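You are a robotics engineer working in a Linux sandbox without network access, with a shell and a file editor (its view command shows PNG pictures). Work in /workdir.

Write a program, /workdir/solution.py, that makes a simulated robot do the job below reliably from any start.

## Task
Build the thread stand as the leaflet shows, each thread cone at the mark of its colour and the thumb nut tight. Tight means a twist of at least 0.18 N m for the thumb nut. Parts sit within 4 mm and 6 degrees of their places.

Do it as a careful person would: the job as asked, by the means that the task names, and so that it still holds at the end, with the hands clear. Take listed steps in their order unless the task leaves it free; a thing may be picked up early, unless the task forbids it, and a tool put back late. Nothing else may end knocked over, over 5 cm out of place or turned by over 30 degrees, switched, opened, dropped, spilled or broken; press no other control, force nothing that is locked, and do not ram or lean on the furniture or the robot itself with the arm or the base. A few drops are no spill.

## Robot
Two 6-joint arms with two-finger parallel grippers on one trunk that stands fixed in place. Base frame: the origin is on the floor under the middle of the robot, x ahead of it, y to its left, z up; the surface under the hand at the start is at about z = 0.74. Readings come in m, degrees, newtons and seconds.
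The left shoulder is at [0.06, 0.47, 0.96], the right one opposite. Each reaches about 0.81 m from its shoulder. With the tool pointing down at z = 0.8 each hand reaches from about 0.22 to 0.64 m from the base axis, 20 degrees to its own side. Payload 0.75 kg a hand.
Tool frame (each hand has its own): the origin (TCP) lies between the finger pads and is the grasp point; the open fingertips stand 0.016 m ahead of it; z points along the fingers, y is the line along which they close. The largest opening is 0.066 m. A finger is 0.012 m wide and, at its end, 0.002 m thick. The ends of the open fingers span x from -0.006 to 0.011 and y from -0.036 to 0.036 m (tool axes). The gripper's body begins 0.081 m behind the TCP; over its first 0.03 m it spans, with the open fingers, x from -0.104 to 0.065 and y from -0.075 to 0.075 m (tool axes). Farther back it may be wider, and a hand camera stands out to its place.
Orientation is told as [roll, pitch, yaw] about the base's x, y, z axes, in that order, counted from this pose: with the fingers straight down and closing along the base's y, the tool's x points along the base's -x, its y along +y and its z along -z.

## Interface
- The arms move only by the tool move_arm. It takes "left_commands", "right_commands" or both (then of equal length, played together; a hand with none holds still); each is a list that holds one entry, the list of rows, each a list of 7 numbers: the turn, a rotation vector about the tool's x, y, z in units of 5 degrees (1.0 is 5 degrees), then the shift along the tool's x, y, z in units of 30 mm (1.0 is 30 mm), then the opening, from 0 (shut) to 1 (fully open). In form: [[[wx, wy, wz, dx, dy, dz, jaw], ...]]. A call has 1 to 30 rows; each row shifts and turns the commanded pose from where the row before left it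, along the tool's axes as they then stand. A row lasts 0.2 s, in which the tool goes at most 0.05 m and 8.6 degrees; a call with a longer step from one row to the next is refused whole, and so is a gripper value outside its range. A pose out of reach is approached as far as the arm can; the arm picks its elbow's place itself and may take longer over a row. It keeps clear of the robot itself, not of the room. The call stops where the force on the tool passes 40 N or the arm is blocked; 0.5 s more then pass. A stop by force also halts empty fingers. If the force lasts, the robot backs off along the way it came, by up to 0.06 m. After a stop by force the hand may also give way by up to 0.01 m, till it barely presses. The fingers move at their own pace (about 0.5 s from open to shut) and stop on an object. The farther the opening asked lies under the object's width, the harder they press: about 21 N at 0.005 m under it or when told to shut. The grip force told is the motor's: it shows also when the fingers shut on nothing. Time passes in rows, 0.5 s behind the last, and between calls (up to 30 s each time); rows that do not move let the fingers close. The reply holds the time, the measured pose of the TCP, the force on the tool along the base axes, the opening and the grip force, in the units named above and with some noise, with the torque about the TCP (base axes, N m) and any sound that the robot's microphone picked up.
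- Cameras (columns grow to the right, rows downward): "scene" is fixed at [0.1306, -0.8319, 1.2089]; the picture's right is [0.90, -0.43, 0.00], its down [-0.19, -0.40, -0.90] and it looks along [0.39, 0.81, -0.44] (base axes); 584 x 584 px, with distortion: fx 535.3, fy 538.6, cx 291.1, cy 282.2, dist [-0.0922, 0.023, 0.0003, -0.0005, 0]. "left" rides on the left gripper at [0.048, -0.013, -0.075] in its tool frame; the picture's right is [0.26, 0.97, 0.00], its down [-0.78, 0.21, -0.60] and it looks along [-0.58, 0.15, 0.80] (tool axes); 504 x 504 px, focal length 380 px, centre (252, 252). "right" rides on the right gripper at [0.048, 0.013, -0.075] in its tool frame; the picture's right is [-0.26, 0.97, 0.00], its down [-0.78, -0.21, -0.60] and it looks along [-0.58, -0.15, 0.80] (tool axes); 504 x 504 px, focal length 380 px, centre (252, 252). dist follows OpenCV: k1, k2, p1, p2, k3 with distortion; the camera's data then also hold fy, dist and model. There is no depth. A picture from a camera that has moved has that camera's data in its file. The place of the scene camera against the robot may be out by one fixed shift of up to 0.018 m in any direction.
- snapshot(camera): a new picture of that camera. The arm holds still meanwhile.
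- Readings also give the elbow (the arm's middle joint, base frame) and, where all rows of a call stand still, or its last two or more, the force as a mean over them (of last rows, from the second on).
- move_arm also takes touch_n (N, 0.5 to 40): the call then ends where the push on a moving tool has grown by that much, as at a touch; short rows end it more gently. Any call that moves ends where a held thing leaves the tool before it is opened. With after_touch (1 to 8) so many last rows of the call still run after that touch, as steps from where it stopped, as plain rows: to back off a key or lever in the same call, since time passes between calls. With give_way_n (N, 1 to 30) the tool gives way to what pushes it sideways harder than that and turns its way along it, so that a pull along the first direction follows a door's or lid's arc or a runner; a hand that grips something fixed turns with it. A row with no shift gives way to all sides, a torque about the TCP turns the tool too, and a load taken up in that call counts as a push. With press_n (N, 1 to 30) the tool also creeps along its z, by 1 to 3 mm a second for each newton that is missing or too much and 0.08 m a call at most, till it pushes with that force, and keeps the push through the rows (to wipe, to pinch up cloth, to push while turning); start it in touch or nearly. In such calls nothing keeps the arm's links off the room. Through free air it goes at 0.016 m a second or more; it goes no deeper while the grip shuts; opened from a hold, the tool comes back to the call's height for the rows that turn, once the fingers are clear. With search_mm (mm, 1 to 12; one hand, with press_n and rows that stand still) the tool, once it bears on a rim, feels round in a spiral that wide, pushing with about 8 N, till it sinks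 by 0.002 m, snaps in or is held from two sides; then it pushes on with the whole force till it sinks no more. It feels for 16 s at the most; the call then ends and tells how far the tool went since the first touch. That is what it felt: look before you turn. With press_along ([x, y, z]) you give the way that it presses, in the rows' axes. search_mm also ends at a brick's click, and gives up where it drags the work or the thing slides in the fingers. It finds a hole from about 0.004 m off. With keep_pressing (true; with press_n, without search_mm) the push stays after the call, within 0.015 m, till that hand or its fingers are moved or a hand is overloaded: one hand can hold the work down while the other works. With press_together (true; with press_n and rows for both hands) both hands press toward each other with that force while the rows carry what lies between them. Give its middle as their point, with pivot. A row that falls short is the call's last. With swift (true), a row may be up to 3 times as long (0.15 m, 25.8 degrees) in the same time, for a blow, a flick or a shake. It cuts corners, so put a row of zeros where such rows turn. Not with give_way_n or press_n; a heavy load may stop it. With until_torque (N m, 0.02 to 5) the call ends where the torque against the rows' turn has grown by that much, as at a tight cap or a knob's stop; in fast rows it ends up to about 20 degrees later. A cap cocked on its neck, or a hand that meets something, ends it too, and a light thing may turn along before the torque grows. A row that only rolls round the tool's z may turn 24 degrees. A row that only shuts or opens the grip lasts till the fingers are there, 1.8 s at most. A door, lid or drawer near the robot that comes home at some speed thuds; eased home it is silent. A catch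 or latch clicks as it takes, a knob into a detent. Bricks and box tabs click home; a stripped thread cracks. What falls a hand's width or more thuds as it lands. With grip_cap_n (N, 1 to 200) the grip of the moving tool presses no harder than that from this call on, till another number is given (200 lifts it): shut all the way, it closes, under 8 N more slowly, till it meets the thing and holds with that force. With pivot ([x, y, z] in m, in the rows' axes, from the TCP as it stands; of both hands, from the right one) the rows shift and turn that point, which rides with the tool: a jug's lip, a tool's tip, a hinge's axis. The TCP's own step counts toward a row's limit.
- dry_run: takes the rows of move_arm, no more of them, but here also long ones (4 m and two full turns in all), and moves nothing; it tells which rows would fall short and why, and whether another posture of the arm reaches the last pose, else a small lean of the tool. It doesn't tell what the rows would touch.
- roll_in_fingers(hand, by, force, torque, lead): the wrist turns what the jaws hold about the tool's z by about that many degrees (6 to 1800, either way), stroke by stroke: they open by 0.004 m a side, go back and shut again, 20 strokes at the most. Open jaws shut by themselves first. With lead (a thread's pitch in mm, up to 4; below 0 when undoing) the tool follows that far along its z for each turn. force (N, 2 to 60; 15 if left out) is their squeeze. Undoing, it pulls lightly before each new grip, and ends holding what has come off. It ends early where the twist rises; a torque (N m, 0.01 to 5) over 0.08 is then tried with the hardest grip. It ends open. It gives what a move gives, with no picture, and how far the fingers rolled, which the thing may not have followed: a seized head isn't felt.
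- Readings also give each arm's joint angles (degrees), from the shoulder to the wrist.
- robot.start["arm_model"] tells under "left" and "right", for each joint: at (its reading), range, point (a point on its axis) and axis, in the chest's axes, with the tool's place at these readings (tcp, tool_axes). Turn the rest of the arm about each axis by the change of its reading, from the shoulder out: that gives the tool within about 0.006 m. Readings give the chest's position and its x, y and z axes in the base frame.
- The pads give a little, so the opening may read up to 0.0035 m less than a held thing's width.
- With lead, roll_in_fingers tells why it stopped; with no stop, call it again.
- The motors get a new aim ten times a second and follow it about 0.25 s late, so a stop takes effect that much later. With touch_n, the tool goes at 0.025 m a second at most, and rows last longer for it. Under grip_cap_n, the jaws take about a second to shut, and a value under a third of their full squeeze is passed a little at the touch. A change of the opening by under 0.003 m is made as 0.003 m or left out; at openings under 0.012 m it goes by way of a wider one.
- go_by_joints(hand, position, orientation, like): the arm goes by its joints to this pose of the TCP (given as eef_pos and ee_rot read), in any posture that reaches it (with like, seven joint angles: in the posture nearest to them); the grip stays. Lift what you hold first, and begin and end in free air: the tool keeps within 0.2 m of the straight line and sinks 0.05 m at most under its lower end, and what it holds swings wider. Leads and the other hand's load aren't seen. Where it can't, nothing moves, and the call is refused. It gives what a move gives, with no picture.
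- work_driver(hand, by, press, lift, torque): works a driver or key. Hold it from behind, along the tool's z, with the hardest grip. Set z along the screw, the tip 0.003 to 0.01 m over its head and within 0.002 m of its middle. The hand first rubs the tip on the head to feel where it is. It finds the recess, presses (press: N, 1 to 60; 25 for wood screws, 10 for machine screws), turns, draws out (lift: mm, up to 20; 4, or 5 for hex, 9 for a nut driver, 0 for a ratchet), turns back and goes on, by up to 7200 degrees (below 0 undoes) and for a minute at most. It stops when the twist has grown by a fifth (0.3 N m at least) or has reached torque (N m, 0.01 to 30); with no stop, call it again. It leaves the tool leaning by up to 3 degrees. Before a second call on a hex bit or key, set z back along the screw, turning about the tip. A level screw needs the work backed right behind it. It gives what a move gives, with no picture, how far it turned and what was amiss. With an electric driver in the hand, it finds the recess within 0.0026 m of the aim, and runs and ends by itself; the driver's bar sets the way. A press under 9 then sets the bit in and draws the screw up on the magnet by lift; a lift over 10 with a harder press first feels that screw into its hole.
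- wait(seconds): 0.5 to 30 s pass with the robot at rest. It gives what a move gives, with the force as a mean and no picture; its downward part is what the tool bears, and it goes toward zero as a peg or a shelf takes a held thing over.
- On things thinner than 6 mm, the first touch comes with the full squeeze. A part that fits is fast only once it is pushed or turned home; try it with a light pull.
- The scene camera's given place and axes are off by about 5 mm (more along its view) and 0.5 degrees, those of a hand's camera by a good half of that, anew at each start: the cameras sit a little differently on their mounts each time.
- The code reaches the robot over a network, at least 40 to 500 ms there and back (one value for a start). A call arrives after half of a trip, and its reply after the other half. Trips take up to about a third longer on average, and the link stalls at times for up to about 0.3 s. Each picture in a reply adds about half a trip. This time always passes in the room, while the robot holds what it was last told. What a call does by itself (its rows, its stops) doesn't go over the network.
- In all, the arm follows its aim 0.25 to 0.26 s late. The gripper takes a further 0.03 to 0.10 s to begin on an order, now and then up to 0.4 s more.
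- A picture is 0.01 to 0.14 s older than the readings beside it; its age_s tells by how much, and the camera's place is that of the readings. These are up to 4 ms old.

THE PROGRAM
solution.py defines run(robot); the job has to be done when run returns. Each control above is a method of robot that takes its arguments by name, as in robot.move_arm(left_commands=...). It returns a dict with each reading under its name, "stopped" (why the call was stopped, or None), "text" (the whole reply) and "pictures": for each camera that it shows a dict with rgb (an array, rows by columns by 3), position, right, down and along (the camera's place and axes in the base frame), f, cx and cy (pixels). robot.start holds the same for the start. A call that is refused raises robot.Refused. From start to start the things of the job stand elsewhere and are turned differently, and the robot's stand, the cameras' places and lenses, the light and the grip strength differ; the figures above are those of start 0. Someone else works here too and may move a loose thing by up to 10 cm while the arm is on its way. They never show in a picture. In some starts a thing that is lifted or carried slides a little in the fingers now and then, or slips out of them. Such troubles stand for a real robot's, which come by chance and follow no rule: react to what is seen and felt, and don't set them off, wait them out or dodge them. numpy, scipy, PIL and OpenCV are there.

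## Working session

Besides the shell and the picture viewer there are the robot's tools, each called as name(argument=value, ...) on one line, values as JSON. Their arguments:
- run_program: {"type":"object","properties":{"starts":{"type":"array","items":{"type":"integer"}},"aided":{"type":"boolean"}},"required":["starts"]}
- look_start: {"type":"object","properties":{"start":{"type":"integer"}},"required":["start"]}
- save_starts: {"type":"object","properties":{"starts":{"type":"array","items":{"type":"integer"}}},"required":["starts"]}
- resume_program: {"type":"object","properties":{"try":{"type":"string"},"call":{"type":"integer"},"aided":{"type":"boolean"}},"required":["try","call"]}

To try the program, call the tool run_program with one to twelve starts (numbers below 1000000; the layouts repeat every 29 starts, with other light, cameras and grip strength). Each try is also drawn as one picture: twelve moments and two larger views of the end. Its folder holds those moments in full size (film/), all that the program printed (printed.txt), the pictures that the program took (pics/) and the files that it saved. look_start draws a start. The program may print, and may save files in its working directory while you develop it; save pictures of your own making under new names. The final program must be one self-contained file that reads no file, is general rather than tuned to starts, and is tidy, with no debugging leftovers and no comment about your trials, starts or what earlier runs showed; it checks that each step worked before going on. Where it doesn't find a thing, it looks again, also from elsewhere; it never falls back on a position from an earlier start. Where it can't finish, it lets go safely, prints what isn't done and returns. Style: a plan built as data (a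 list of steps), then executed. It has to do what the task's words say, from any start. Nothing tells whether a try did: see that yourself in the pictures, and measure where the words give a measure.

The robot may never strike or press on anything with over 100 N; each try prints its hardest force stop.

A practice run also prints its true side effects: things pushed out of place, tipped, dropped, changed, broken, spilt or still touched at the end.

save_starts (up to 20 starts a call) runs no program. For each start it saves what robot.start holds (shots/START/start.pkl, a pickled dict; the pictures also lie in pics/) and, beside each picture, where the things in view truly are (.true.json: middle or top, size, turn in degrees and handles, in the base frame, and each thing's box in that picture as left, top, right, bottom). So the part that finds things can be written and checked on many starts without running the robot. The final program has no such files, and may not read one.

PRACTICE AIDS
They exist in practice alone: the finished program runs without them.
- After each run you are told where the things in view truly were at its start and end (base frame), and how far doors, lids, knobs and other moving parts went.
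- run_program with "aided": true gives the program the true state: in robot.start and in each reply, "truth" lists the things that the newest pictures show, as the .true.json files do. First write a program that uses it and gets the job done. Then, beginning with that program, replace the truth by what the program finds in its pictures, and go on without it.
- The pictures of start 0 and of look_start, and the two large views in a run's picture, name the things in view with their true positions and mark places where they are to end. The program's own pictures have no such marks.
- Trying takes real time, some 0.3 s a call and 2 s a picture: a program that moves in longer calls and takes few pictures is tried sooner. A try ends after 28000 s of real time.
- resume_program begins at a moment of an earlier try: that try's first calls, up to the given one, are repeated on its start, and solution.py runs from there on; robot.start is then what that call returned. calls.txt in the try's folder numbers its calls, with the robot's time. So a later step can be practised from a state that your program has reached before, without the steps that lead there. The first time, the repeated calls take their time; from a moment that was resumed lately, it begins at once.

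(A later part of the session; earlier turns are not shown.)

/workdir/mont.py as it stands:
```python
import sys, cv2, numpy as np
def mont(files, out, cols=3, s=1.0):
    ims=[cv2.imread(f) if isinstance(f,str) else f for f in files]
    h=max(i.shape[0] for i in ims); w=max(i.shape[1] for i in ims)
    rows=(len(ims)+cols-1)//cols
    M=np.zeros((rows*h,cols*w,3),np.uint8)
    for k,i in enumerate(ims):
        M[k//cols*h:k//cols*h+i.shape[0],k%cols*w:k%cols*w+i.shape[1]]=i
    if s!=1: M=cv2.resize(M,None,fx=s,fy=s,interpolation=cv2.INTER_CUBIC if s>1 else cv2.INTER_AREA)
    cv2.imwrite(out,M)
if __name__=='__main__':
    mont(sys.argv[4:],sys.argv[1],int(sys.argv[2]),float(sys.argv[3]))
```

View /workdir/v/a.png

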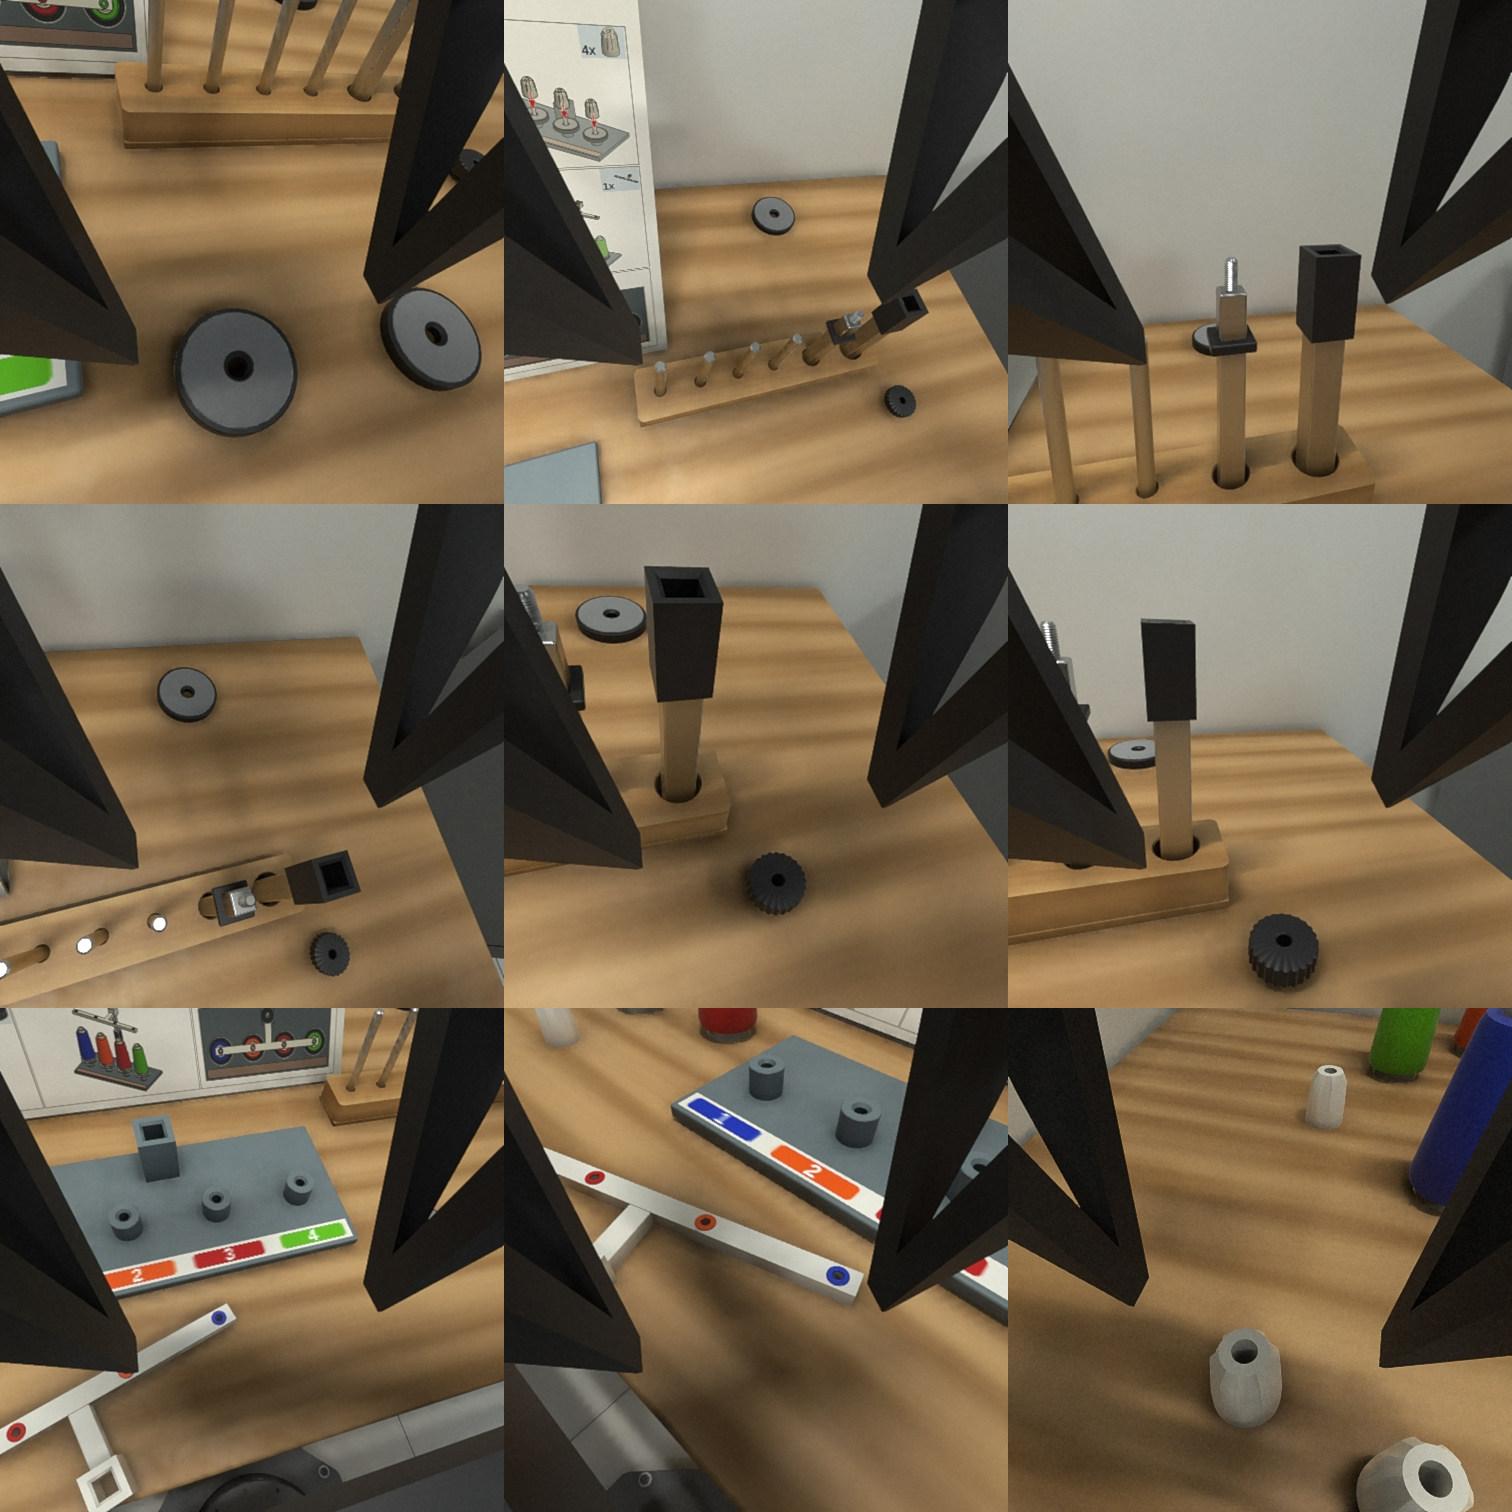

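```bash
cd /workdir; cat fing.py | head -70; cat ba0.py | head -60; cat e5.py; python -c "
import pickle
L=pickle.load(open('runs/008_start0/log.pkl','rb'))
print(len(L)); t,r=L[-1]; print(t,r.keys()); p=r['pictures']; print({k:(v if k!='rgb' else v.shape) for k,v in list(p.values())[0].items()})
print(L[-2][1]['text'])
s=pickle.load(open('shots/0/start.pkl','rb')); print(s['arm_model']['right'])
"; cat shots/0/pics/000_scene.true.json | head -c 900
```

```text
from xlib import *
from scipy.optimize import least_squares
L=pickle.load(open('runs/009_start9/log.pkl','rb'))
obs=[]
for t,r in L:
    if t=='go': last=r
    elif t.endswith('jaw'):
        h=t.split()[1]; g=cv2.cvtColor(r['pictures'][h]['rgb'],cv2.COLOR_RGB2GRAY).astype('float32')
        g=cv2.resize(g,None,fx=4,fy=4,interpolation=cv2.INTER_LINEAR); bg=cv2.dilate(g,np.ones((41,41)))
        m=((g<bg*.58)|(g<90)).astype('uint8')
        n,lab=cv2.connectedComponents(1-m); free=(lab==lab[20,1000]).astype('uint8')
        c=max(cv2.findContours(free,cv2.RETR_EXTERNAL,cv2.CHAIN_APPROX_NONE)[0],key=len)[::12,0]/4+.125
        c=c[(c.min(1)>3)&(c.max(1)<500)&(c[:,1]<400)]
        obs.append((h,last[h+'_width'],c,r['pictures'][h]['rgb']))
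def hulls(g):
    x0,x1,t,xa,xb,ya,yb,xc,zc,xd,zd,ye,yf,ze,xe,yg,y0=g
    A=[(x,y,.016) for x in (x0,x1) for y in (y0,t)]+[(x,y,-.05) for x in (xa,xb) for y in (ya,yb)]
    B=[(x,y,z) for y in (ye,yf) for x,z in ((xc,zc),(xd,zd),(xe,ze),(0,-.08),(0,-.045))]
    return np.array(A),np.array(B)
def polys(h,w,g,d):
    out=[]
    for sg in (1,-1):
        for H in hulls(g):
            q=((H+[0,w/2,0])*[1,sg,1]-CAM[h]-d)@CR[h]; q[:,2]=np.maximum(q[:,2],.003)
            u=q[:,:2]/q[:,2:]*379.6+252
            out.append(u[cv2.convexHull(u.astype('float32'),returnPoints=False)[:,0]])
    return out
def sd(c,P):
    e=np.roll(P,-1,0)-P; n=np.c_[e[:,1],-e[:,0]]/np.linalg.norm(e,axis=1)[:,None].clip(1e-9)
    return ((c[:,None]-P)*n).sum(2).max(1)
g0=np.array([-.006,.006,.002,-.022,.025,.001,.02,.027,-.047,.032,-.055,.002,.024,-.066,.03,0,0])
def res(x):
    r=[(x[:17]-g0)/.005,x[17:]/.002,(x[[0,1]]-g0[:2])/.0002]
    for h,w,c,_ in obs:
        r.append(np.min([sd(c,P) for P in polys(h,w,x[:17],x[17:20] if h=='left' else x[20:23])],0)*.3)
    return np.concatenate(r)
s=least_squares(res,np.r_[g0,np.zeros(6)],loss='soft_l1',f_scale=.3,x_scale=.001,diff_step=None,max_nfev=60)
print([o[1] for o in obs]); print(s.x*1000,np.median(abs(s.fun))/.3)
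from mont import mont
ims=[]
for h,w,c,im in obs[::2]:
    im=im[...,::-1].copy()
    for P in polys(h,w,s.x[:17],s.x[17:20] if h=='left' else s.x[20:23]): cv2.polylines(im,[np.int32((P-.5)*8)],True,(0,255,0),1,cv2.LINE_AA,3)
    ims.append(im[100:])
mont(ims,'v/a.png',4,.8)
from xlib import *
import json
from scipy.optimize import least_squares
D='runs/005_start0/pics/'
# base frame: x depth (away from robot), y along the row (left = +), z up from the table
def pts(g):
    t,hb,sp,hx,sx,sw=g
    P={'bl':(.068,.15,t),'br':(.068,-.15,t),'fl':(-.068,.15,t),'fr':(-.068,-.15,t)}
    for i in range(4): P['h%d'%(i+1)]=(hx,(1.5-i)*sp,hb)
    for n,(a,b) in {'sbl':(1,1),'sbr':(1,-1),'sfl':(-1,1),'sfr':(-1,-1)}.items():
        P[n]=(sx+a*sw,b*sw,.056); P[n+'0']=(sx+a*sw,b*sw,t)
    return P
obs={'005_right':((0,0),dict(br=(399,236),fr=(551,494),h3=(211,423),h4=(402,367))),
'010_right':((1210,0),dict(br=(1574,142),fr=(1637,277),h2=(1358,249),h3=(1469,228),h4=(1570,208),sbl=(1369,135),sbr=(1413,129),sfr=(1419,159),sfl=(1372,166),sfl0=(1383,209),sfr0=(1424,202))),
'012_right':((0,605),dict(bl=(307,679),fl=(171,767),h1=(272,719),h2=(366,772))),
'062_left':((0,605),dict(h1=(49,980),h2=(197,1018),h3=(362,1062),h4=(549,1109),sbl=(284,862),sbr=(349,872),sfr=(341,931),sfl=(266,919))),
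'059_left':((1210,0),dict(bl=(1266,383),br=(1679,290),fr=(1762,470),h1=(1326,490),h2=(1454,455),h3=(1573,423)))}
cams={k:json.load(open(D+k+'.json')) for k in obs}
Rb=Rot.from_euler('z',1,degrees=True).as_matrix(); pb=np.array([.404,.038,.74])
def res(x):
    P=pts(x[:6]); r=[]
    for i,(k,(o,ob)) in enumerate(obs.items()):
        c=cams[k]; d=x[6+6*i:12+6*i]
        R=Rot.from_rotvec(d[3:]).as_matrix()@np.array([c['right'],c['down'],c['along']]).T; p=c['position']+d[:3]
        for n,uv in ob.items():
            q=R.T@(Rb@P[n]+pb-p); u=q[:2]/q[2]*379.6+252
            r+=list(u-(504-(np.array(uv)-o+.5)/1.2))
        r+=list(d[:3]/0.02)+list(d[3:]/0.1)
    return np.array(r)
s=least_squares(res,np.r_[.01,.03,.072,-.01,.04,.014,np.zeros(30)])
print(s.x[:6]*1000,np.sqrt(np.mean(s.fun**2)))
for i,k in enumerate(obs): print(k,s.x[6+6*i:9+6*i]*1000,np.degrees(s.x[9+6*i:12+6*i]))
ims=[]
for i,k in enumerate(obs):
    if k not in ('059_left','005_right'): continue
    c=cams[k]; d=s.x[6+6*i:12+6*i]
    R=Rot.from_rotvec(d[3:]).as_matrix()@np.array([c['right'],c['down'],c['along']]).T; p=c['position']+d[:3]
    X_,Y_=np.meshgrid(np.arange(.08,-.08,-.00025),np.arange(.16,-.16,-.00025),indexing='ij')
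    q=(np.stack([X_,Y_,X_*0+s.x[0]],-1)@Rb.T+pb-p)@R; uv=(q[...,:2]/q[...,2:]*379.6+251.5).astype(np.float32)
    ims.append(cv2.remap(cv2.imread(D+k+'.png'),uv[...,0],uv[...,1],cv2.INTER_CUBIC)[200:])
cv2.imwrite('v/a.png',np.vstack(ims))
LIM=np.radians([[-175,175],[-104,70],[2,178],[-175,175],[-105,126],[-175,175]])
def ok(h,p,R):
    q=IK(h,p,R); return wr(h,p,R)<0.592 and (q>LIM[:,0]+.1).all() and (q<LIM[:,1]-.1).all() and q[4]>.3 and p[2]>0.85 and p[0]>0.27 and p[0]<0.47
def run(robot):
    x=X(robot); rng=np.random.default_rng(1)
    b=[t for t in robot.start['truth'] if 'base' in t['name']][0]['centre']
    for h,o,sg in (('right','left',1),('left','right',-1)):
        x.go(o,[0.3,0.5*sg,1.0],[0,0,0])
        n=0
        while n<22:
            t=np.array([b[0]-0.02,b[1]+rng.uniform(-.1,.1),0.755])
            p,R=lookpose(h,t,sg*rng.uniform(-40,80),rng.uniform(-10,35),rng.uniform(.18,.36),px=(252,150))
            if not ok(h,p,R) or (h=='left' and p[1]>0.13 and p[2]<0.9): continue
            n+=1; x.go(h,p,R); x.snap(h)
            if n==22:
                for d in ([.01,0,0],[0,.01,0],[-.01,0,0],[0,-.01,0],[0,0,.01],[0,0,0]):
                    x.go(h,p+d,R); x.snap(h)
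    x.save()
114
snap left  dict_keys(['stopped', 'text', 'taken', 'truth', 'pictures'])
{'position': array([0.2207, 0.1354, 0.9911]), 'right': array([ 0.6872,  0.72  , -0.0969]), 'down': array([ 0.4088, -0.2731,  0.8708]), 'along': array([ 0.6006, -0.638 , -0.482 ]), 'f': 379.6, 'cx': 252.0, 'cy': 252.0, 'age_s': 0.049, 'rgb': (504, 504, 3)}
t: 108.0
left_eef_pos: [0.2724, 0.0793, 0.9436]
left_ee_rot: [0.8, -25.0, -57.5]
left_force: [0.7, -4.2, 1.8]
left_torque: [0.1, 0.15, 0.06]
left_width: 0.066
left_grasp_force: 0.1
left_joint angles: [62.8, 5.8, 0.0, 109.4, -4.7, 40.1, 8.4]
left_elbow: [0.1009, 0.3899, 1.252]
right_eef_pos: [0.2984, -0.4995, 0.9975]
right_ee_rot: [1.5, 0.0, -0.1]
right_force: [0.4, 0.7, -0.7]
right_torque: [-0.02, -0.02, -0.04]
right_width: 0.066
right_grasp_force: 0.1
right_joint angles: [-8.3, -21.0, 0.0, 123.4, 1.5, 78.0, -8.6]
right_elbow: [0.0091, -0.463, 1.2611]
left joints allow a turn about the tool's z of: [180.0, -160.0]
chest position: [-0.0, -0.0001, 0.9602]
chest axes: [[1.0, 0.0, 0.0], [0.0, 1.0, 0.0], [0.0, 0.0, 1.0]]
{'at': [55.93, 35.28, 0.0, 49.82, 0.12, 96.27, 55.54], 'range': [[-175.0, 175.0], [-104.0, 70.0], [0.0, 0.0], [2.0, 178.0], [-175.0, 175.0], [-105.0, 126.0], [-175.0, 175.0]], 'point': [[0.06, -0.47, -0.0481], [0.06, -0.47, 0.0], [0.06, -0.47, 0.0], [0.1843, -0.2862, 0.2105], [0.2959, -0.1211, 0.2276], [0.3517, -0.0386, 0.2361], [0.3501, -0.0406, 0.1314]], 'axis': [[0.0, 0.0, 1.0], [-0.8284, 0.5602, 0.0], [0.0, 0.0, 0.0], [-0.8284, 0.5602, 0.0], [0.5581, 0.8253, 0.0854], [-0.8285, 0.56, 0.002], [-0.0151, -0.0187, -0.9997]], 'slides': [False, False, False, False, False, False, False], 'tcp': [0.3488, -0.0423, 0.0365], 'tool_axes': [[-0.9999, -0.006, 0.0144], [-0.0063, 0.9998, -0.0186], [-0.0143, -0.0187, -0.9997]]}
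{"time_s": 0.0, "things": [{"name": "thread stand base", "centre": [0.404, 0.038, 0.768], "size": [0.3, 0.136, 0.056], "yaw": -89.0, "tilt": 0, "foot_top_z": [0.74, 0.796], "box": [170, 249, 291, 331]}, {"name": "spool pin", "centre": [0.5, -0.165, 0.796], "size": [0.008, 0.008, 0.1], "yaw": -90.0, "tilt": 0, "foot_top_z": [0.746, 0.846], "box": [317, 267, 323, 312]}, {"name": "spool plate", "centre": [0.313, -0.411, 0.744], "size": [0.056, 0.056, 0.009], "yaw": 128.0, "tilt": 0, "foot_top_z": [0.74, 0.749], "box": [253, 435, 300, 474]}, {"name": "cone holder", "centre": [0.342, 0.342, 0.759], "size": [0.029, 0.027, 0.038], "yaw": -32.0, "tilt": 0, "foot_top_z": [0.74, 0.778], "box": [151, 222, 164, 242]}, {"name": "blue thread cone", "centre": [0.432, 0.348, 0.795], "size": [0.052, 0.049, 0.11], "yaw": -121.0, "tilt": 0, "foot_top_z": [0.74, 0.85], "box": [182, 186, 203, 236]}, {"name":
```

```bash
cd /workdir; python -c "
from mont import mont
import cv2,glob,pickle
ims=[]
for s in (0,9,17):
    L=pickle.load(open(f'runs/008_start{s}/log.pkl','rb'))
    P=[list(r['pictures'].values())[0]['rgb'] for t,r in L if t.startswith('snap')]
    ims+=[P[i][::-1,::-1,::-1].copy() for i in (3,40)]
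mont(ims,'v/a.png',3,1)
"
```

```text
(no output)
```

View /workdir/v/a.png

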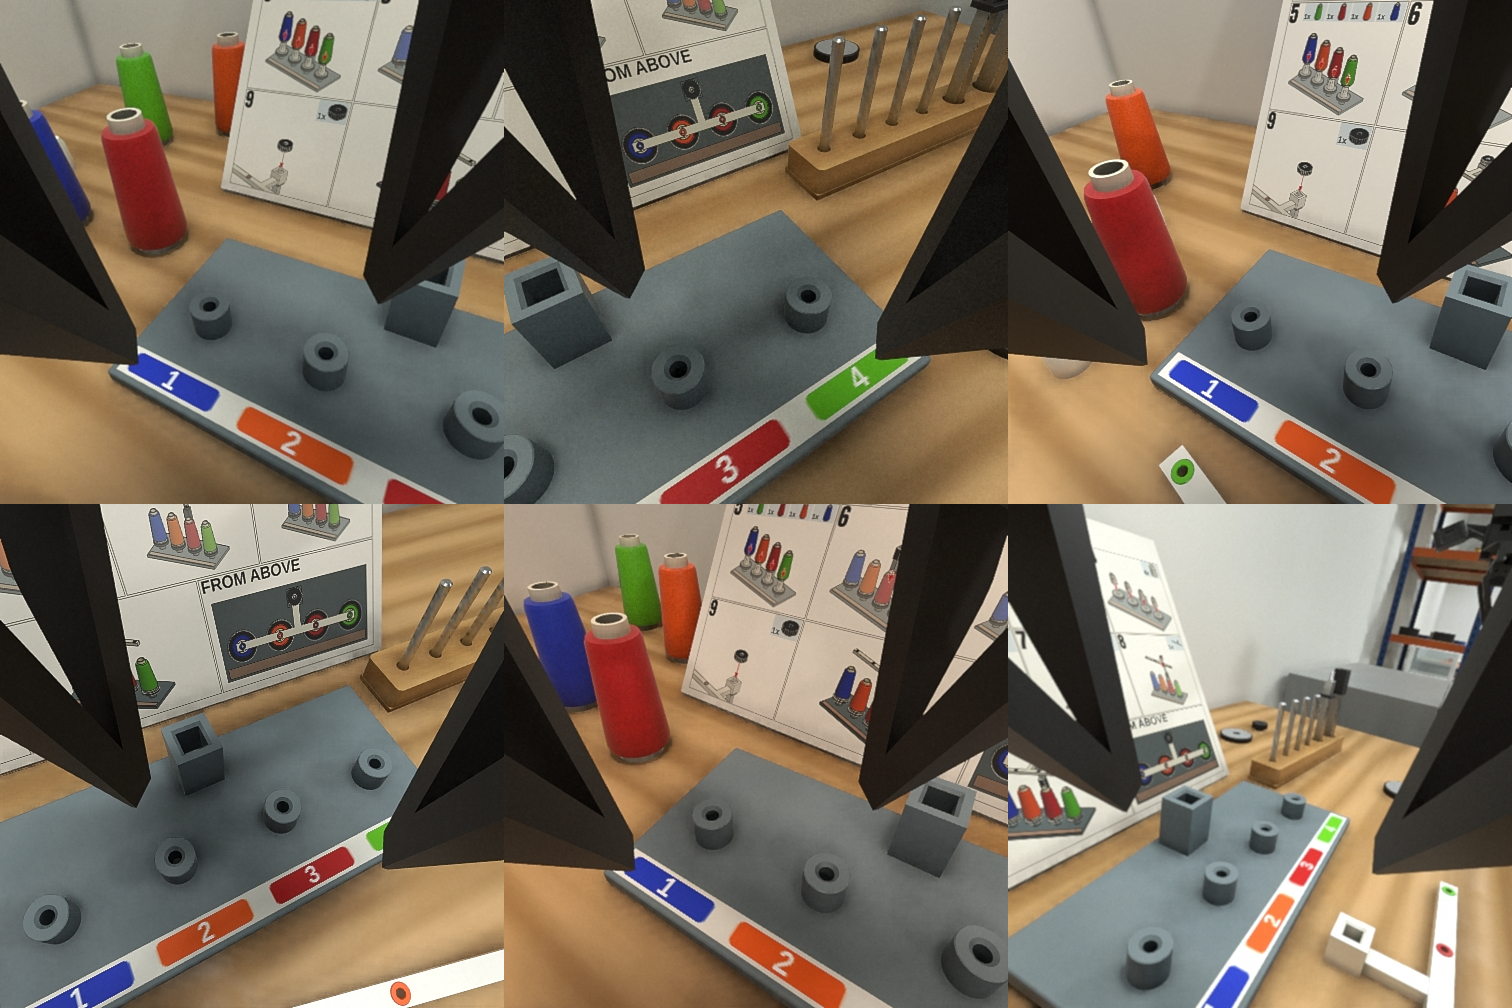

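```bash
mkdir -p /workdir/src; cd /workdir; cat > src/10_geom.py <<'EOF'
import cv2
import numpy as np
from scipy.optimize import least_squares
from scipy.spatial.transform import Rotation

# ------------------------------------------------------------------ geometry

MM, DEG = 1e-3, np.pi / 180
UP = np.array([0.0, 0.0, 1.0])
TABLE = 0.74
FINGERS_DOWN = np.diag([-1.0, 1.0, -1.0])
norm, inv = np.linalg.norm, np.linalg.inv


def unit(v):
    return v / np.maximum(norm(v, axis=-1, keepdims=True), 1e-12)


def turn(vector):
    return cv2.Rodrigues(np.array(vector, float))[0]


def turn_of(R):
    return Rotation.from_matrix(R).as_rotvec()


def rot_y(a):
    c, s = np.cos(a), np.sin(a)
    return np.array([[c, 0, s], [0, 1, 0], [-s, 0, c]])


def rot_z(a):
    c, s = np.cos(a), np.sin(a)
    return np.array([[c, -s, 0], [s, c, 0], [0, 0, 1]])


def frame(p=(0, 0, 0), R=np.eye(3)):
    T = np.eye(4)
    T[:3, :3], T[:3, 3] = R, p
    return T


def carry(T, points):
    return np.asarray(points) @ T[:3, :3].T + T[:3, 3]


def nudged(T, x):
    """T shifted by x[:3] and turned about its own origin by x[3:], in the outer axes."""
    return frame(T[:3, 3] + x[:3], turn(x[3:6]) @ T[:3, :3])


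def gap(A, B):
    """The nudge that takes A to B."""
    return np.r_[B[:3, 3] - A[:3, 3], turn_of(B[:3, :3] @ A[:3, :3].T)]


def raised(T, height):
    return frame(T[:3, 3] + UP * height, T[:3, :3])


def yaw_of(T):
    return np.arctan2(T[1, 0], T[0, 0])


def wrap(a, period=2 * np.pi):
    return (a + period / 2) % period - period / 2


def skew(v):
    return np.array([[0, -v[2], v[1]], [v[2], 0, -v[0]], [-v[1], v[0], 0]])


def lever(arm):
    """Maps a nudge at one point to the nudge at a point `arm` away from it."""
    return np.block([[np.eye(3), -skew(arm)], [np.zeros((3, 3)), np.eye(3)]])


def spread(xy, z, lean, yaw):
    """Covariance of a pose from its deviations in mm and degrees."""
    return np.diag(np.array([xy * MM, xy * MM, z * MM, lean * DEG, lean * DEG, yaw * DEG]) ** 2)

EOF
cat > src/20_shape.py <<'EOF'

# ------------------------------------------------------------------ edge models

def circle(radius, z, x=0.0, y=0.0, n=32):
    a = (np.arange(n) + 0.5) * 2 * np.pi / n
    return np.c_[x + radius * np.cos(a), y + radius * np.sin(a), np.full(n, z)]


def oblong(dx, dy, z, x=0.0, y=0.0):
    return np.array([[x + a * dx / 2, y + b * dy / 2, z]
                     for a, b in ((1, 1), (-1, 1), (-1, -1), (1, -1))])


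class Shape:
    """Points on the edges of a part, and the convex blocks that hide them; built in mm."""

    def __init__(self, pitch=2.0):
        self.pitch, self.blocks = pitch, []
        self.data, self.paint = np.zeros((0, 16)), np.zeros(0, 'U8')

    def edge(self, a, b, face1, face2, out, paint, limb=False):
        n = max(1, round(norm(b - a) / self.pitch))
        points = a + (np.arange(n)[:, None] + 0.5) / n * (b - a)
        rest = np.r_[unit(b - a), face1, face2, out, limb]
        self.data = np.r_[self.data, np.c_[points * MM, np.tile(rest, (n, 1))]]
        self.paint = np.r_[self.paint, [paint] * n]

    def block(self, low, high, paint, edges='bst'):
        """A convex block between two outlines; `edges` names bottom, side and top edges."""
        low2, high2 = np.roll(low, -1, 0), np.roll(high, -1, 0)
        sides = unit(np.cross(low2 - low, high - low))
        for i, side in enumerate(sides):
            if 'b' in edges:
                self.edge(low[i], low2[i], side, -UP, side - UP, paint)
            if 't' in edges:
                self.edge(high[i], high2[i], side, UP, side + UP, paint)
            if 's' in edges:
                self.edge(low[i], high[i], side, sides[i - 1], side + sides[i - 1], paint,
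                          limb=len(low) > 8)
        faces = np.r_[sides, [UP, -UP]]
        self.blocks.append((faces, (faces * np.r_[low, high[:1], low[:1]]).sum(1) * MM))
        return self

    def mark(self, outline, paint, inside=True):
        """An outline on an upward face, with `paint` inside it or around it."""
        for a, b in zip(outline, np.roll(outline, -1, 0)):
            out = unit(np.cross(b - a, UP)) * (1 if inside else -1)
            self.edge(a, b, UP, UP, out, paint)
        return self

    def hides(self, eye, points):
        ray = points - eye
        hidden = np.zeros(len(points), bool)
        for faces, offsets in self.blocks:
            rate = ray @ faces.T
            t = (offsets - 0.1 * MM - faces @ eye) / np.where(abs(rate) < 1e-12, 1e-12, rate)
            enter = np.where(rate < 0, t, 0).max(1)
            leave = np.where(rate < 0, 1, t).min(1)
            hidden |= enter < np.minimum(leave, 1)
        return hidden

    def seen_from(self, eye):
        """Indices of the edge points that an eye (in the part's frame) sees."""
        sight = unit(eye - self.data[:, :3])
        one, two = ((sight * self.data[:, i:i + 3]).sum(1) for i in (6, 9))
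        shown = np.where(self.data[:, 15] > 0, one * two < 0, np.maximum(one, two) > 0.03)
        index = np.flatnonzero(shown)
        return index[~self.hides(eye, self.data[index, :3])]

EOF
cat > src/30_view.py <<'EOF'

# ------------------------------------------------------------------ pictures

def ramp(x, low, high):
    return np.clip((x - low) / (high - low), 0, 1)


def sample(image, uv):
    flat = uv.reshape(-1, 1, 2).astype(np.float32)
    parts = [cv2.remap(image, flat[i:i + 30000], None, cv2.INTER_LINEAR,
                       borderMode=cv2.BORDER_REPLICATE) for i in range(0, len(flat), 30000)]
    return np.concatenate(parts).reshape(uv.shape[:-1] + image.shape[2:])


class View:
    """One picture, the pose of its camera and what is known to block the sight."""

    def __init__(self, picture, pose, doubt, blind=None):
        self.pose, self.doubt = pose, doubt
        self.focal = np.array([picture['f'], picture.get('fy', picture['f'])])
        self.centre = np.array([picture['cx'], picture['cy']]) - 0.5
        self.dist = np.array(picture.get('dist', np.zeros(5)), float)
        self.rgb = cv2.GaussianBlur(picture['rgb'].astype(np.float32), (0, 0), 0.6)
        self.size = self.rgb.shape[0]
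        self.blind = np.zeros(self.rgb.shape[:2], bool) if blind is None else blind
        self.screens, self.maps = [], {}
        r, g, b = np.log(self.rgb + 4).transpose(2, 0, 1)
        self.light, self.warm, self.green = np.log(self.rgb.mean(2) + 4), r - b, g - (r + b) / 2
        wood = (abs(self.warm - 0.65) < 0.25) & (abs(self.green - 0.04) < 0.1) & ~self.blind
        self.light -= np.median(self.light[wood]) if wood.sum() > 2000 else np.log(125)

    def paint(self, name):
        """How much each pixel looks like the named surface, from 0 to 1."""
        if name not in self.maps:
            light, warm, green = self.light, self.warm, self.green
            plain = ramp(abs(green), 0.22, 0.14)
            self.maps[name] = {
                'any': lambda: np.ones_like(light),
                'black': lambda: ramp(light, -0.6, -0.95) * ramp(abs(warm), 0.8, 0.55),
                'grey': lambda: ramp(warm, 0.33, 0.18) * ramp(warm, -0.7, -0.5) * plain,
                'white': lambda: ramp(abs(warm - 0.15), 0.38, 0.24) * ramp(light, -0.6, -0.25) * plain,
                'wood': lambda: ramp(abs(warm - 0.7), 0.42, 0.3) * plain,
                'blue': lambda: ramp(warm, -0.45, -0.75),
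                'green': lambda: ramp(green, 0.22, 0.4),
                'red': lambda: ramp(green + 0.25 * warm, 0.0, -0.15) * ramp(warm, 0.5, 0.8),
                'orange': lambda: ramp(green + 0.25 * warm, -0.05, 0.1) * ramp(warm, 1.05, 1.3)
                * ramp(green, 0.3, 0.15),
            }[name]().astype(np.float32)
        return self.maps[name]

    def project(self, points):
        q = (points - self.pose[:3, 3]) @ self.pose[:3, :3]
        xy = q[..., :2] / np.maximum(q[..., 2:], 1e-3)
        if self.dist.any():
            r = np.minimum((xy ** 2).sum(-1, keepdims=True), 2.0)
            xy = xy * (1 + self.dist[0] * r + self.dist[1] * r * r)
        return xy * self.focal + self.centre

    def ray(self, uv):
        xy = bent = (np.asarray(uv, float) - self.centre) / self.focal
        for _ in range(5 if self.dist.any() else 0):
            r = (xy ** 2).sum(-1, keepdims=True)
            xy = bent / (1 + self.dist[0] * r + self.dist[1] * r * r)
        return unit(np.concatenate([xy, np.ones_like(xy[..., :1])], -1) @ self.pose[:3, :3].T)

    def at_height(self, uv, z):
        ray, eye = self.ray(uv), self.pose[:3, 3]
        return eye + ray * (z - eye[2]) / np.minimum(ray[..., 2:], -1e-3)

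    def shows(self, points, margin=4):
        uv = self.project(points)
        inside = ((uv > margin) & (uv < self.size - 1 - margin)).all(-1)
        col, row = np.clip(np.round(uv), 0, self.size - 1).astype(int).T
        inside &= ~self.blind[row, col]
        for shape, pose in self.screens:
            back = inv(pose)
            inside &= ~shape.hides(carry(back, self.pose[:3, 3]), carry(back, points))
        return inside

    def outline(self, shape, pose):
        """Visible edge points of a part: places, pixels, outward normals, paints, shares."""
        index = shape.seen_from(carry(inv(pose), self.pose[:3, 3]))
        points = carry(pose, shape.data[index, :3])
        keep = self.shows(points)
        index, points = index[keep], points[keep]
        uv = self.project(points)
        along, out = (self.project(points + 1e-4 * shape.data[index, i:i + 3] @ pose[:3, :3].T) - uv
                      for i in (3, 12))
        normal = unit(along[:, ::-1] * [1, -1])
        normal *= np.where((normal * out).sum(1) < 0, -1, 1)[:, None]
        share = np.minimum(norm(along, axis=1) * shape.pitch * 10 / 4, 1)
        return points, uv, normal, shape.paint[index], share

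    def profiles(self, uv, normal, paint, reach):
        """Edge strength along each normal, in half pixels from -reach to reach."""
        steps = np.arange(-2 * reach - 1, 2 * reach + 2) / 2
        spots = uv[:, None] + steps[:, None] * normal[:, None]
        tangent = normal[:, None, ::-1] * [1, -1]
        colour = sum(sample(self.rgb, spots + k * tangent) for k in (-1, 0, 1)) / 3
        level = colour.mean(2)[:, 1:-1]
        slope = norm(colour[:, 2:] - colour[:, :-2], axis=2)
        strength = slope / (level + 25)
        fits = np.ones_like(strength)
        for name in set(paint) - {'any'}:
            mine = paint == name
            fits[mine] = sample(self.paint(name), spots[mine, 1:-1] - 2 * normal[mine, None])
        return steps[1:-1], slope, strength / (strength + 0.07) * (0.15 + 0.85 * fits)

    def edges(self, uv, normal, paint, reach):
        """Offset to the best edge near each outline point, and its worth."""
        steps, slope, worth = self.profiles(uv, normal, paint, int(np.ceil(reach)) + 1)
        peak = (slope[:, 1:-1] >= slope[:, :-2]) & (slope[:, 1:-1] > slope[:, 2:])
        score = peak * worth[:, 1:-1] * np.exp(-0.5 * (steps[1:-1] / reach) ** 2)
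        rows, best = np.arange(len(uv)), score.argmax(1) + 1
        a, b, c = (slope[rows, best + k] for k in (-1, 0, 1))
        offset = steps[best] + np.clip(0.25 * (c - a) / np.maximum(2 * b - a - c, 1e-6), -0.3, 0.3)
        return offset, np.where(score.max(1) > 0, worth[rows, best], 0)

    def slopes(self):
        """Edge strength across each of eight directions."""
        if 'slopes' not in self.maps:
            soft = cv2.GaussianBlur(self.rgb, (0, 0), 0.8)
            dx, dy = (cv2.Sobel(soft, -1, i, 1 - i, scale=1 / 8) for i in (1, 0))
            xx, xy, yy = (dx * dx).sum(2), (dx * dy).sum(2), (dy * dy).sum(2)
            level, maps = soft.mean(2) + 25, []
            for a in np.arange(8) * np.pi / 8:
                c, s = np.cos(a), np.sin(a)
                across = np.maximum(c * c * xx + 2 * c * s * xy + s * s * yy, 0)
                strength = np.sqrt(across) / level
                aligned = (across / (xx + yy + 1e-6)) ** 2
                maps.append((strength / (strength + 0.05) * aligned * ~self.blind).astype(np.float32))
            self.maps['slopes'] = maps
        return self.maps['slopes']

    def sweep(self, shape, pose, reach, blur=1.2):
        """The pose moved across the line of sight to where its outline fits best, and the fit."""
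        points, uv, normal, paint, share = self.outline(shape, pose)
        if len(uv) < 8:
            return pose, 0.0
        pad, total = reach + 3, np.zeros((2 * reach + 1,) * 2, np.float32)
        slopes = [np.pad(m, pad) for m in self.slopes()]
        paints = {name: np.pad(0.15 + 0.85 * self.paint(name), pad) for name in set(paint)}
        way = np.round(np.arctan2(normal[:, 1], normal[:, 0]) / np.pi * 8).astype(int) % 8
        for (u, v), (i, j), k, name, w in zip(np.round(uv).astype(int) + 3,
                                              np.round(uv - 2 * normal).astype(int) + 3, way, paint, share):
            n = len(total)
            total += w * slopes[k][v:v + n, u:u + n] * paints[name][j:j + n, i:i + n]
        total = cv2.GaussianBlur(total / share.sum(), (0, 0), blur)
        offsets = np.arange(-reach, reach + 1)
        total *= 1 - 0.15 * (offsets[:, None] ** 2 + offsets ** 2) / reach ** 2
        row, col = np.unravel_index(total.argmax(), total.shape)
        middle, eye = points.mean(0), self.pose[:3, 3]
        ray = self.ray(self.project(middle) + [col - reach, row - reach])
        return nudged(pose, np.r_[eye + ray * norm(middle - eye) - middle, 0, 0, 0]), float(total.max())


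class Fit:
    """A part's pose as fitted to one picture."""

    def __init__(self, view, shape, guess, cov, start=None, reaches=(5, 3, 2, 1.5, 1.2)):
        shift = lever(guess[:3, 3] - view.pose[:3, 3])
        prior = inv(cov + shift @ view.doubt @ shift.T)
        self.pose = guess if start is None else start
        self.support, self.count, self.info = 0.0, 0.0, np.zeros((6, 6))
        for reach in reaches:
            points, uv, normal, paint, share = view.outline(shape, self.pose)
            if len(uv) < 8:
                self.support = 0.0
                break
            offset, worth = view.edges(uv, normal, paint, reach)
            grad = np.stack([((view.project(points + 1e-5 * e) - uv) * normal).sum(1) / 1e-5
                             for e in np.eye(3)], 1)
            J = np.c_[grad, np.cross(points - self.pose[:3, 3], grad)]
            pull, step = prior @ gap(self.pose, guess), np.zeros(6)
            for scale in (reach, reach / 2, reach / 3, reach / 3):
                weight = share * worth ** 2 / (1 + ((offset - J @ step) / scale) ** 2) ** 2
                self.info = J.T @ (J * weight[:, None])
                step = np.linalg.solve(self.info + prior, J.T @ (weight * offset) + pull)
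            self.pose = nudged(self.pose, step)
            hit = (abs(offset - J @ step) < 1.0) * ramp(worth, 0.2, 0.45)
            self.support, self.count = float(hit @ share / share.sum()), float(hit @ share)
        self.cov = inv(self.info + prior)
        moved = gap(guess, self.pose)
        self.surprise = float(np.sqrt(moved @ prior @ moved))

EOF
cat > dev.py <<'EOF'
import glob,pickle,json,sys,time
for f in sorted(glob.glob('/workdir/src/*.py')): exec(compile(open(f).read(),f,'exec'))
from mont import mont
np.set_printoptions(precision=3,suppress=True,linewidth=200)
def campose(p): 
    U,_,V=np.linalg.svd(np.array([p['right'],p['down'],p['along']]).T); return frame(p['position'],U@V)
def draw(view,items,crop=None,z=2):
    im=cv2.resize(view.rgb[...,::-1].clip(0,255).astype('uint8'),None,fx=z,fy=z,interpolation=cv2.INTER_CUBIC)
    for k,(sh,T) in enumerate(items):
        for u in view.outline(sh,T)[1]:
            cv2.circle(im,tuple(np.int32(((u+.5)*z-.5)*8)),5,[(0,255,0),(255,0,255),(0,255,255),(255,255,0)][k%4],-1,cv2.LINE_AA,3)
    if crop:
        c=np.int32(view.project(np.array(crop[0]))*z); r=crop[1]*z; c=np.clip(c,r,im.shape[0]-r)
        im=im[c[1]-r:c[1]+r,c[0]-r:c[0]+r]
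    return im[::-1,::-1].copy() if not view.dist.any() else im
def shots(log):
    out=[]
    for t,r in pickle.load(open(log,'rb')):
        if 'left_eef_pos' in r: last=r
        if t.startswith('snap'):
            h=t.split()[1]; out.append((h,last,r['pictures'][h],r.get('truth')))
    return out
EOF
cat > src/15_kin.py <<'EOF'

# ------------------------------------------------------------------ the robot's build

SIDE = {'left': 1, 'right': -1}
LINKS = np.array([[0, 0, 0], [0.0596, 0, 0.3], [0, 0, 0.3], [0, 0, 0], [0, 0, 0.1997], [0, 0, 0]])
LIMITS = np.array([[-175, 175], [-104, 70], [2, 178], [-175, 175], [-105, 126], [-175, 175]]) * DEG
FINGER_TIP = 16 * MM


def shoulder(hand):
    return np.array([0.06, 0.47 * SIDE[hand], 0.96])


def camera_mount(hand):
    s = SIDE[hand]
    axes = [[0.2556 * s, 0.9668, 0], [-0.776, 0.2052 * s, -0.5965], [-0.5767, 0.1525 * s, 0.8026]]
    return frame([0.048, -0.0128 * s, -0.075], Rotation.from_matrix(np.transpose(axes)).as_matrix())


def forward(hand, q):
    """The tool's pose, and each joint's place and axis."""
    p, R, places, axes = shoulder(hand), np.eye(3), [], []
    for i, (angle, link) in enumerate(zip(q, LINKS)):
        rolls = i in (0, 3, 5)
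        places.append(p)
        axes.append(R[:, 2 if rolls else 1])
        R = R @ (rot_z(angle) if rolls else rot_y(angle))
        p = p + R @ link
    return frame(p, R), np.array(places), np.array(axes)


def jacobian(hand, q):
    T, places, axes = forward(hand, q)
    return np.c_[np.cross(axes, T[:3, 3] - places), axes].T


def wrist_of(hand, T):
    return T[:3, 3] - LINKS[4, 2] * T[:3, 2] - shoulder(hand)


def joints_for(hand, T):
    w = wrist_of(hand, T)
    upper, lower, bend = norm(LINKS[1]), LINKS[2, 2], np.arctan2(LINKS[1, 0], LINKS[1, 2])
    elbow = np.arccos(np.clip((w @ w - upper ** 2 - lower ** 2) / (2 * upper * lower), -1, 1))
    q1 = np.arctan2(w[1], w[0])
    q2 = np.arctan2(norm(w[:2]), w[2]) - bend - np.arctan2(lower * np.sin(elbow), upper + lower * np.cos(elbow))
    M = (rot_z(q1) @ rot_y(q2 + elbow + bend)).T @ T[:3, :3]
    return np.array([q1, q2, elbow + bend, np.arctan2(M[1, 2], M[0, 2]),
                     np.arccos(np.clip(M[2, 2], -1, 1)), np.arctan2(M[2, 1], -M[2, 0])])


def read_pose(reply, hand):
    R = Rotation.from_euler('xyz', reply[hand + '_ee_rot'], degrees=True).as_matrix()
    return frame(reply[hand + '_eef_pos'], R @ FINGERS_DOWN)


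def finger_hulls(width):
    """Corners of the convex pieces of both fingers, in the tool's frame."""
    wedge = [(x, y, 16) for x in (-3.8, 6) for y in (0, 1.9)]
    wedge += [(x, y, -50) for x in (-27.4, 20) for y in (6.4, 28.6)]
    heel = [(x, y, z) for y in (8, 23.3)
            for x, z in ((27.6, -50.5), (28.7, -58), (26.7, -61), (0, -80), (0, -45))]
    return [(np.array(hull) * MM + [0, width / 2, 0]) * [1, side, 1]
            for side in (1, -1) for hull in (wedge, heel)]


def finger_outlines(mount, width, focal=379.6, centre=251.5):
    outlines = []
    for hull in finger_hulls(width):
        q = carry(inv(mount), hull)
        uv = q[:, :2] / np.maximum(q[:, 2:], 3 * MM) * focal + centre
        outlines.append(uv[cv2.convexHull(uv.astype(np.float32), returnPoints=False)[:, 0]])
    return outlines


def finger_mask(mount, width, margin=4, size=504):
    mask = np.zeros((size, size), np.uint8)
    for outline in finger_outlines(mount, width):
        cv2.fillConvexPoly(mask, np.int32(np.round(outline)), 1)
    return cv2.dilate(mask, cv2.getStructuringElement(cv2.MORPH_ELLIPSE, (2 * margin + 1,) * 2)) > 0

EOF
cat > t1.py <<'EOF'
from dev import *
def base(g):
    t,hb,sp,hx,sx,sw,rb,rh,si,lx,lw,ll,px,pw,pl,ps,rr,st=g
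    s=Shape(2.5)
    s.block(oblong(136-rr,300-rr,0),oblong(136-rr,300-rr,t-rr/2),'grey','t')
    for i,c in enumerate(('blue','orange','red','green')):
        y=(1.5-i)*sp
        s.block(circle(rb,t,hx,y),circle(rb,hb,hx,y),'grey').mark(circle(rh,hb,hx,y,16),'grey',False)
        s.mark(oblong(pw,pl,t,px,(1.5-i)*ps),c)
    s.block(oblong(sw,sw,t,sx),oblong(sw,sw,st,sx),'grey').mark(oblong(si,si,st,sx),'grey',False)
    s.mark(oblong(lw,ll,t,lx),'white')
    return s
g0=np.array([12,33.5,74.5,-12,48.5,30.6,12,6.5,20,-56,19,294,-56,14,59,75.5,1,56])
if __name__=='__main__':
  sh=base(g0); out=[]; ims=[]
  for st in (0,9,17):
    S=shots(f'runs/008_start{st}/log.pkl')
    b=[t for t in json.load(open(f'shots/{st}/pics/000_scene.true.json'))['things'] if 'base' in t['name']][0]
    B=frame([*b['centre'][:2],.74],rot_z((b['yaw']+90)*DEG))
    for k,(h,r,p,_) in enumerate(S):
        t0=time.time()
        v=View(p,campose(p),spread(8,8,3,3),finger_mask(camera_mount(h),.066,14))
        best=None
        for d in (0,-.012,.012):
          for a in (0,-3,3):
            ax=v.pose[:3,2]
            G=frame(v.pose[:3,3]+turn(ax*a*DEG)@(B[:3,3]-v.pose[:3,3])+ax*d,turn(ax*a*DEG)@B[:3,:3])
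            T,sc=v.sweep(sh,G,50,2); f=Fit(v,sh,B,spread(1,1,1,1),T,(8,6,5,4,3,2,1.5,1.2,1.2))
            if best is None or f.support>best.support: best=f
            if best.support>.62: break
          if best.support>.62: break
        f=best; C=B@inv(f.pose)@v.pose; e=gap(v.pose,C)
        out.append((st,k,h,f.support,f.pose,B))
        if k%7==0: print(st,k,h,round(f.support,2),e[:3]/MM,e[3:]/DEG,round(time.time()-t0,2))
        if k in (3,40): ims.append(draw(v,[(sh,f.pose)],z=2))
  pickle.dump(out,open('v/base.pkl','wb')); print(np.sort([o[3] for o in out])[::8])
  mont(ims[:2],'v/a.png',2,1)
EOF
python t1.py
```

```text
0 0 right 0.73 [-1.739 -2.324  5.281] [-0.915  1.209 -3.162] 0.24
0 7 right 0.66 [-0.425 -4.716  9.355] [-1.482  2.695 -2.581] 0.2
0 14 right 0.63 [-1.198 -7.804  9.381] [-0.93   2.943 -2.749] 0.22
0 21 right 0.71 [ 5.434 -0.559 13.529] [-1.663  3.269 -2.277] 0.19
0 28 left 0.64 [-12.037 -13.417  -3.982] [-1.631 -1.902 -0.985] 0.37
0 35 left 0.71 [-5.504 -3.547  2.243] [-1.703 -1.84   0.067] 0.23
0 42 left 0.72 [-5.84  -9.853  3.83 ] [-1.461 -0.827 -0.095] 0.21
0 49 left 0.74 [-11.299 -10.133   7.289] [-0.646 -1.23  -0.012] 0.22
9 0 right 0.74 [-8.411 -0.578  1.325] [-0.314  0.198  0.814] 0.23
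9 7 right 0.69 [-1.414 -3.547  8.943] [0.898 1.158 1.262] 0.19
9 14 right 0.73 [-9.065 -7.337 -0.742] [0.573 0.041 2.156] 0.25
9 21 right 0.68 [ 1.554 -3.325 10.343] [1.499 2.215 1.595] 0.2
9 28 left 0.7 [ 7.902  5.187 13.236] [-1.101  5.56   2.22 ] 0.24
9 35 left 0.73 [ 2.926 11.343 12.116] [-2.117  4.576  1.525] 0.23
9 42 left 0.71 [ 3.164  4.622 11.025] [-0.306  4.259  2.943] 0.19
9 49 left 0.76 [ 3.665 12.221 12.536] [-2.518  4.996  1.951] 0.15
17 0 right 0.7 [-5.094 -4.947 -1.538] [-3.772 -2.969  2.294] 0.39
17 7 right 0.72 [ 5.41  -8.337  8.982] [-3.437  0.317  3.161] 0.15
17 14 right 0.75 [ 4.365 -3.956 13.741] [-3.762  0.495  2.401] 0.13
17 21 right 0.68 [ 4.83  -7.454 10.281] [-2.899  1.135  3.049] 0.13
17 28 left 0.67 [ 6.148 -0.164 14.982] [-0.241  3.818 -0.659] 0.17
17 35 left 0.66 [ 5.855  2.191 13.528] [-0.88   3.434 -1.011] 0.23
17 42 left 0.71 [ 9.457  4.654 11.46 ] [-1.434  3.41  -1.654] 0.18
17 49 left 0.67 [-3.198 -4.109  7.555] [1.051 1.861 0.278] 0.18
[0.62  0.634 0.649 0.66  0.663 0.666 0.678 0.681 0.687 0.692 0.698 0.706 0.714 0.716 0.724 0.731 0.734 0.741 0.745 0.752 0.77 ]
```

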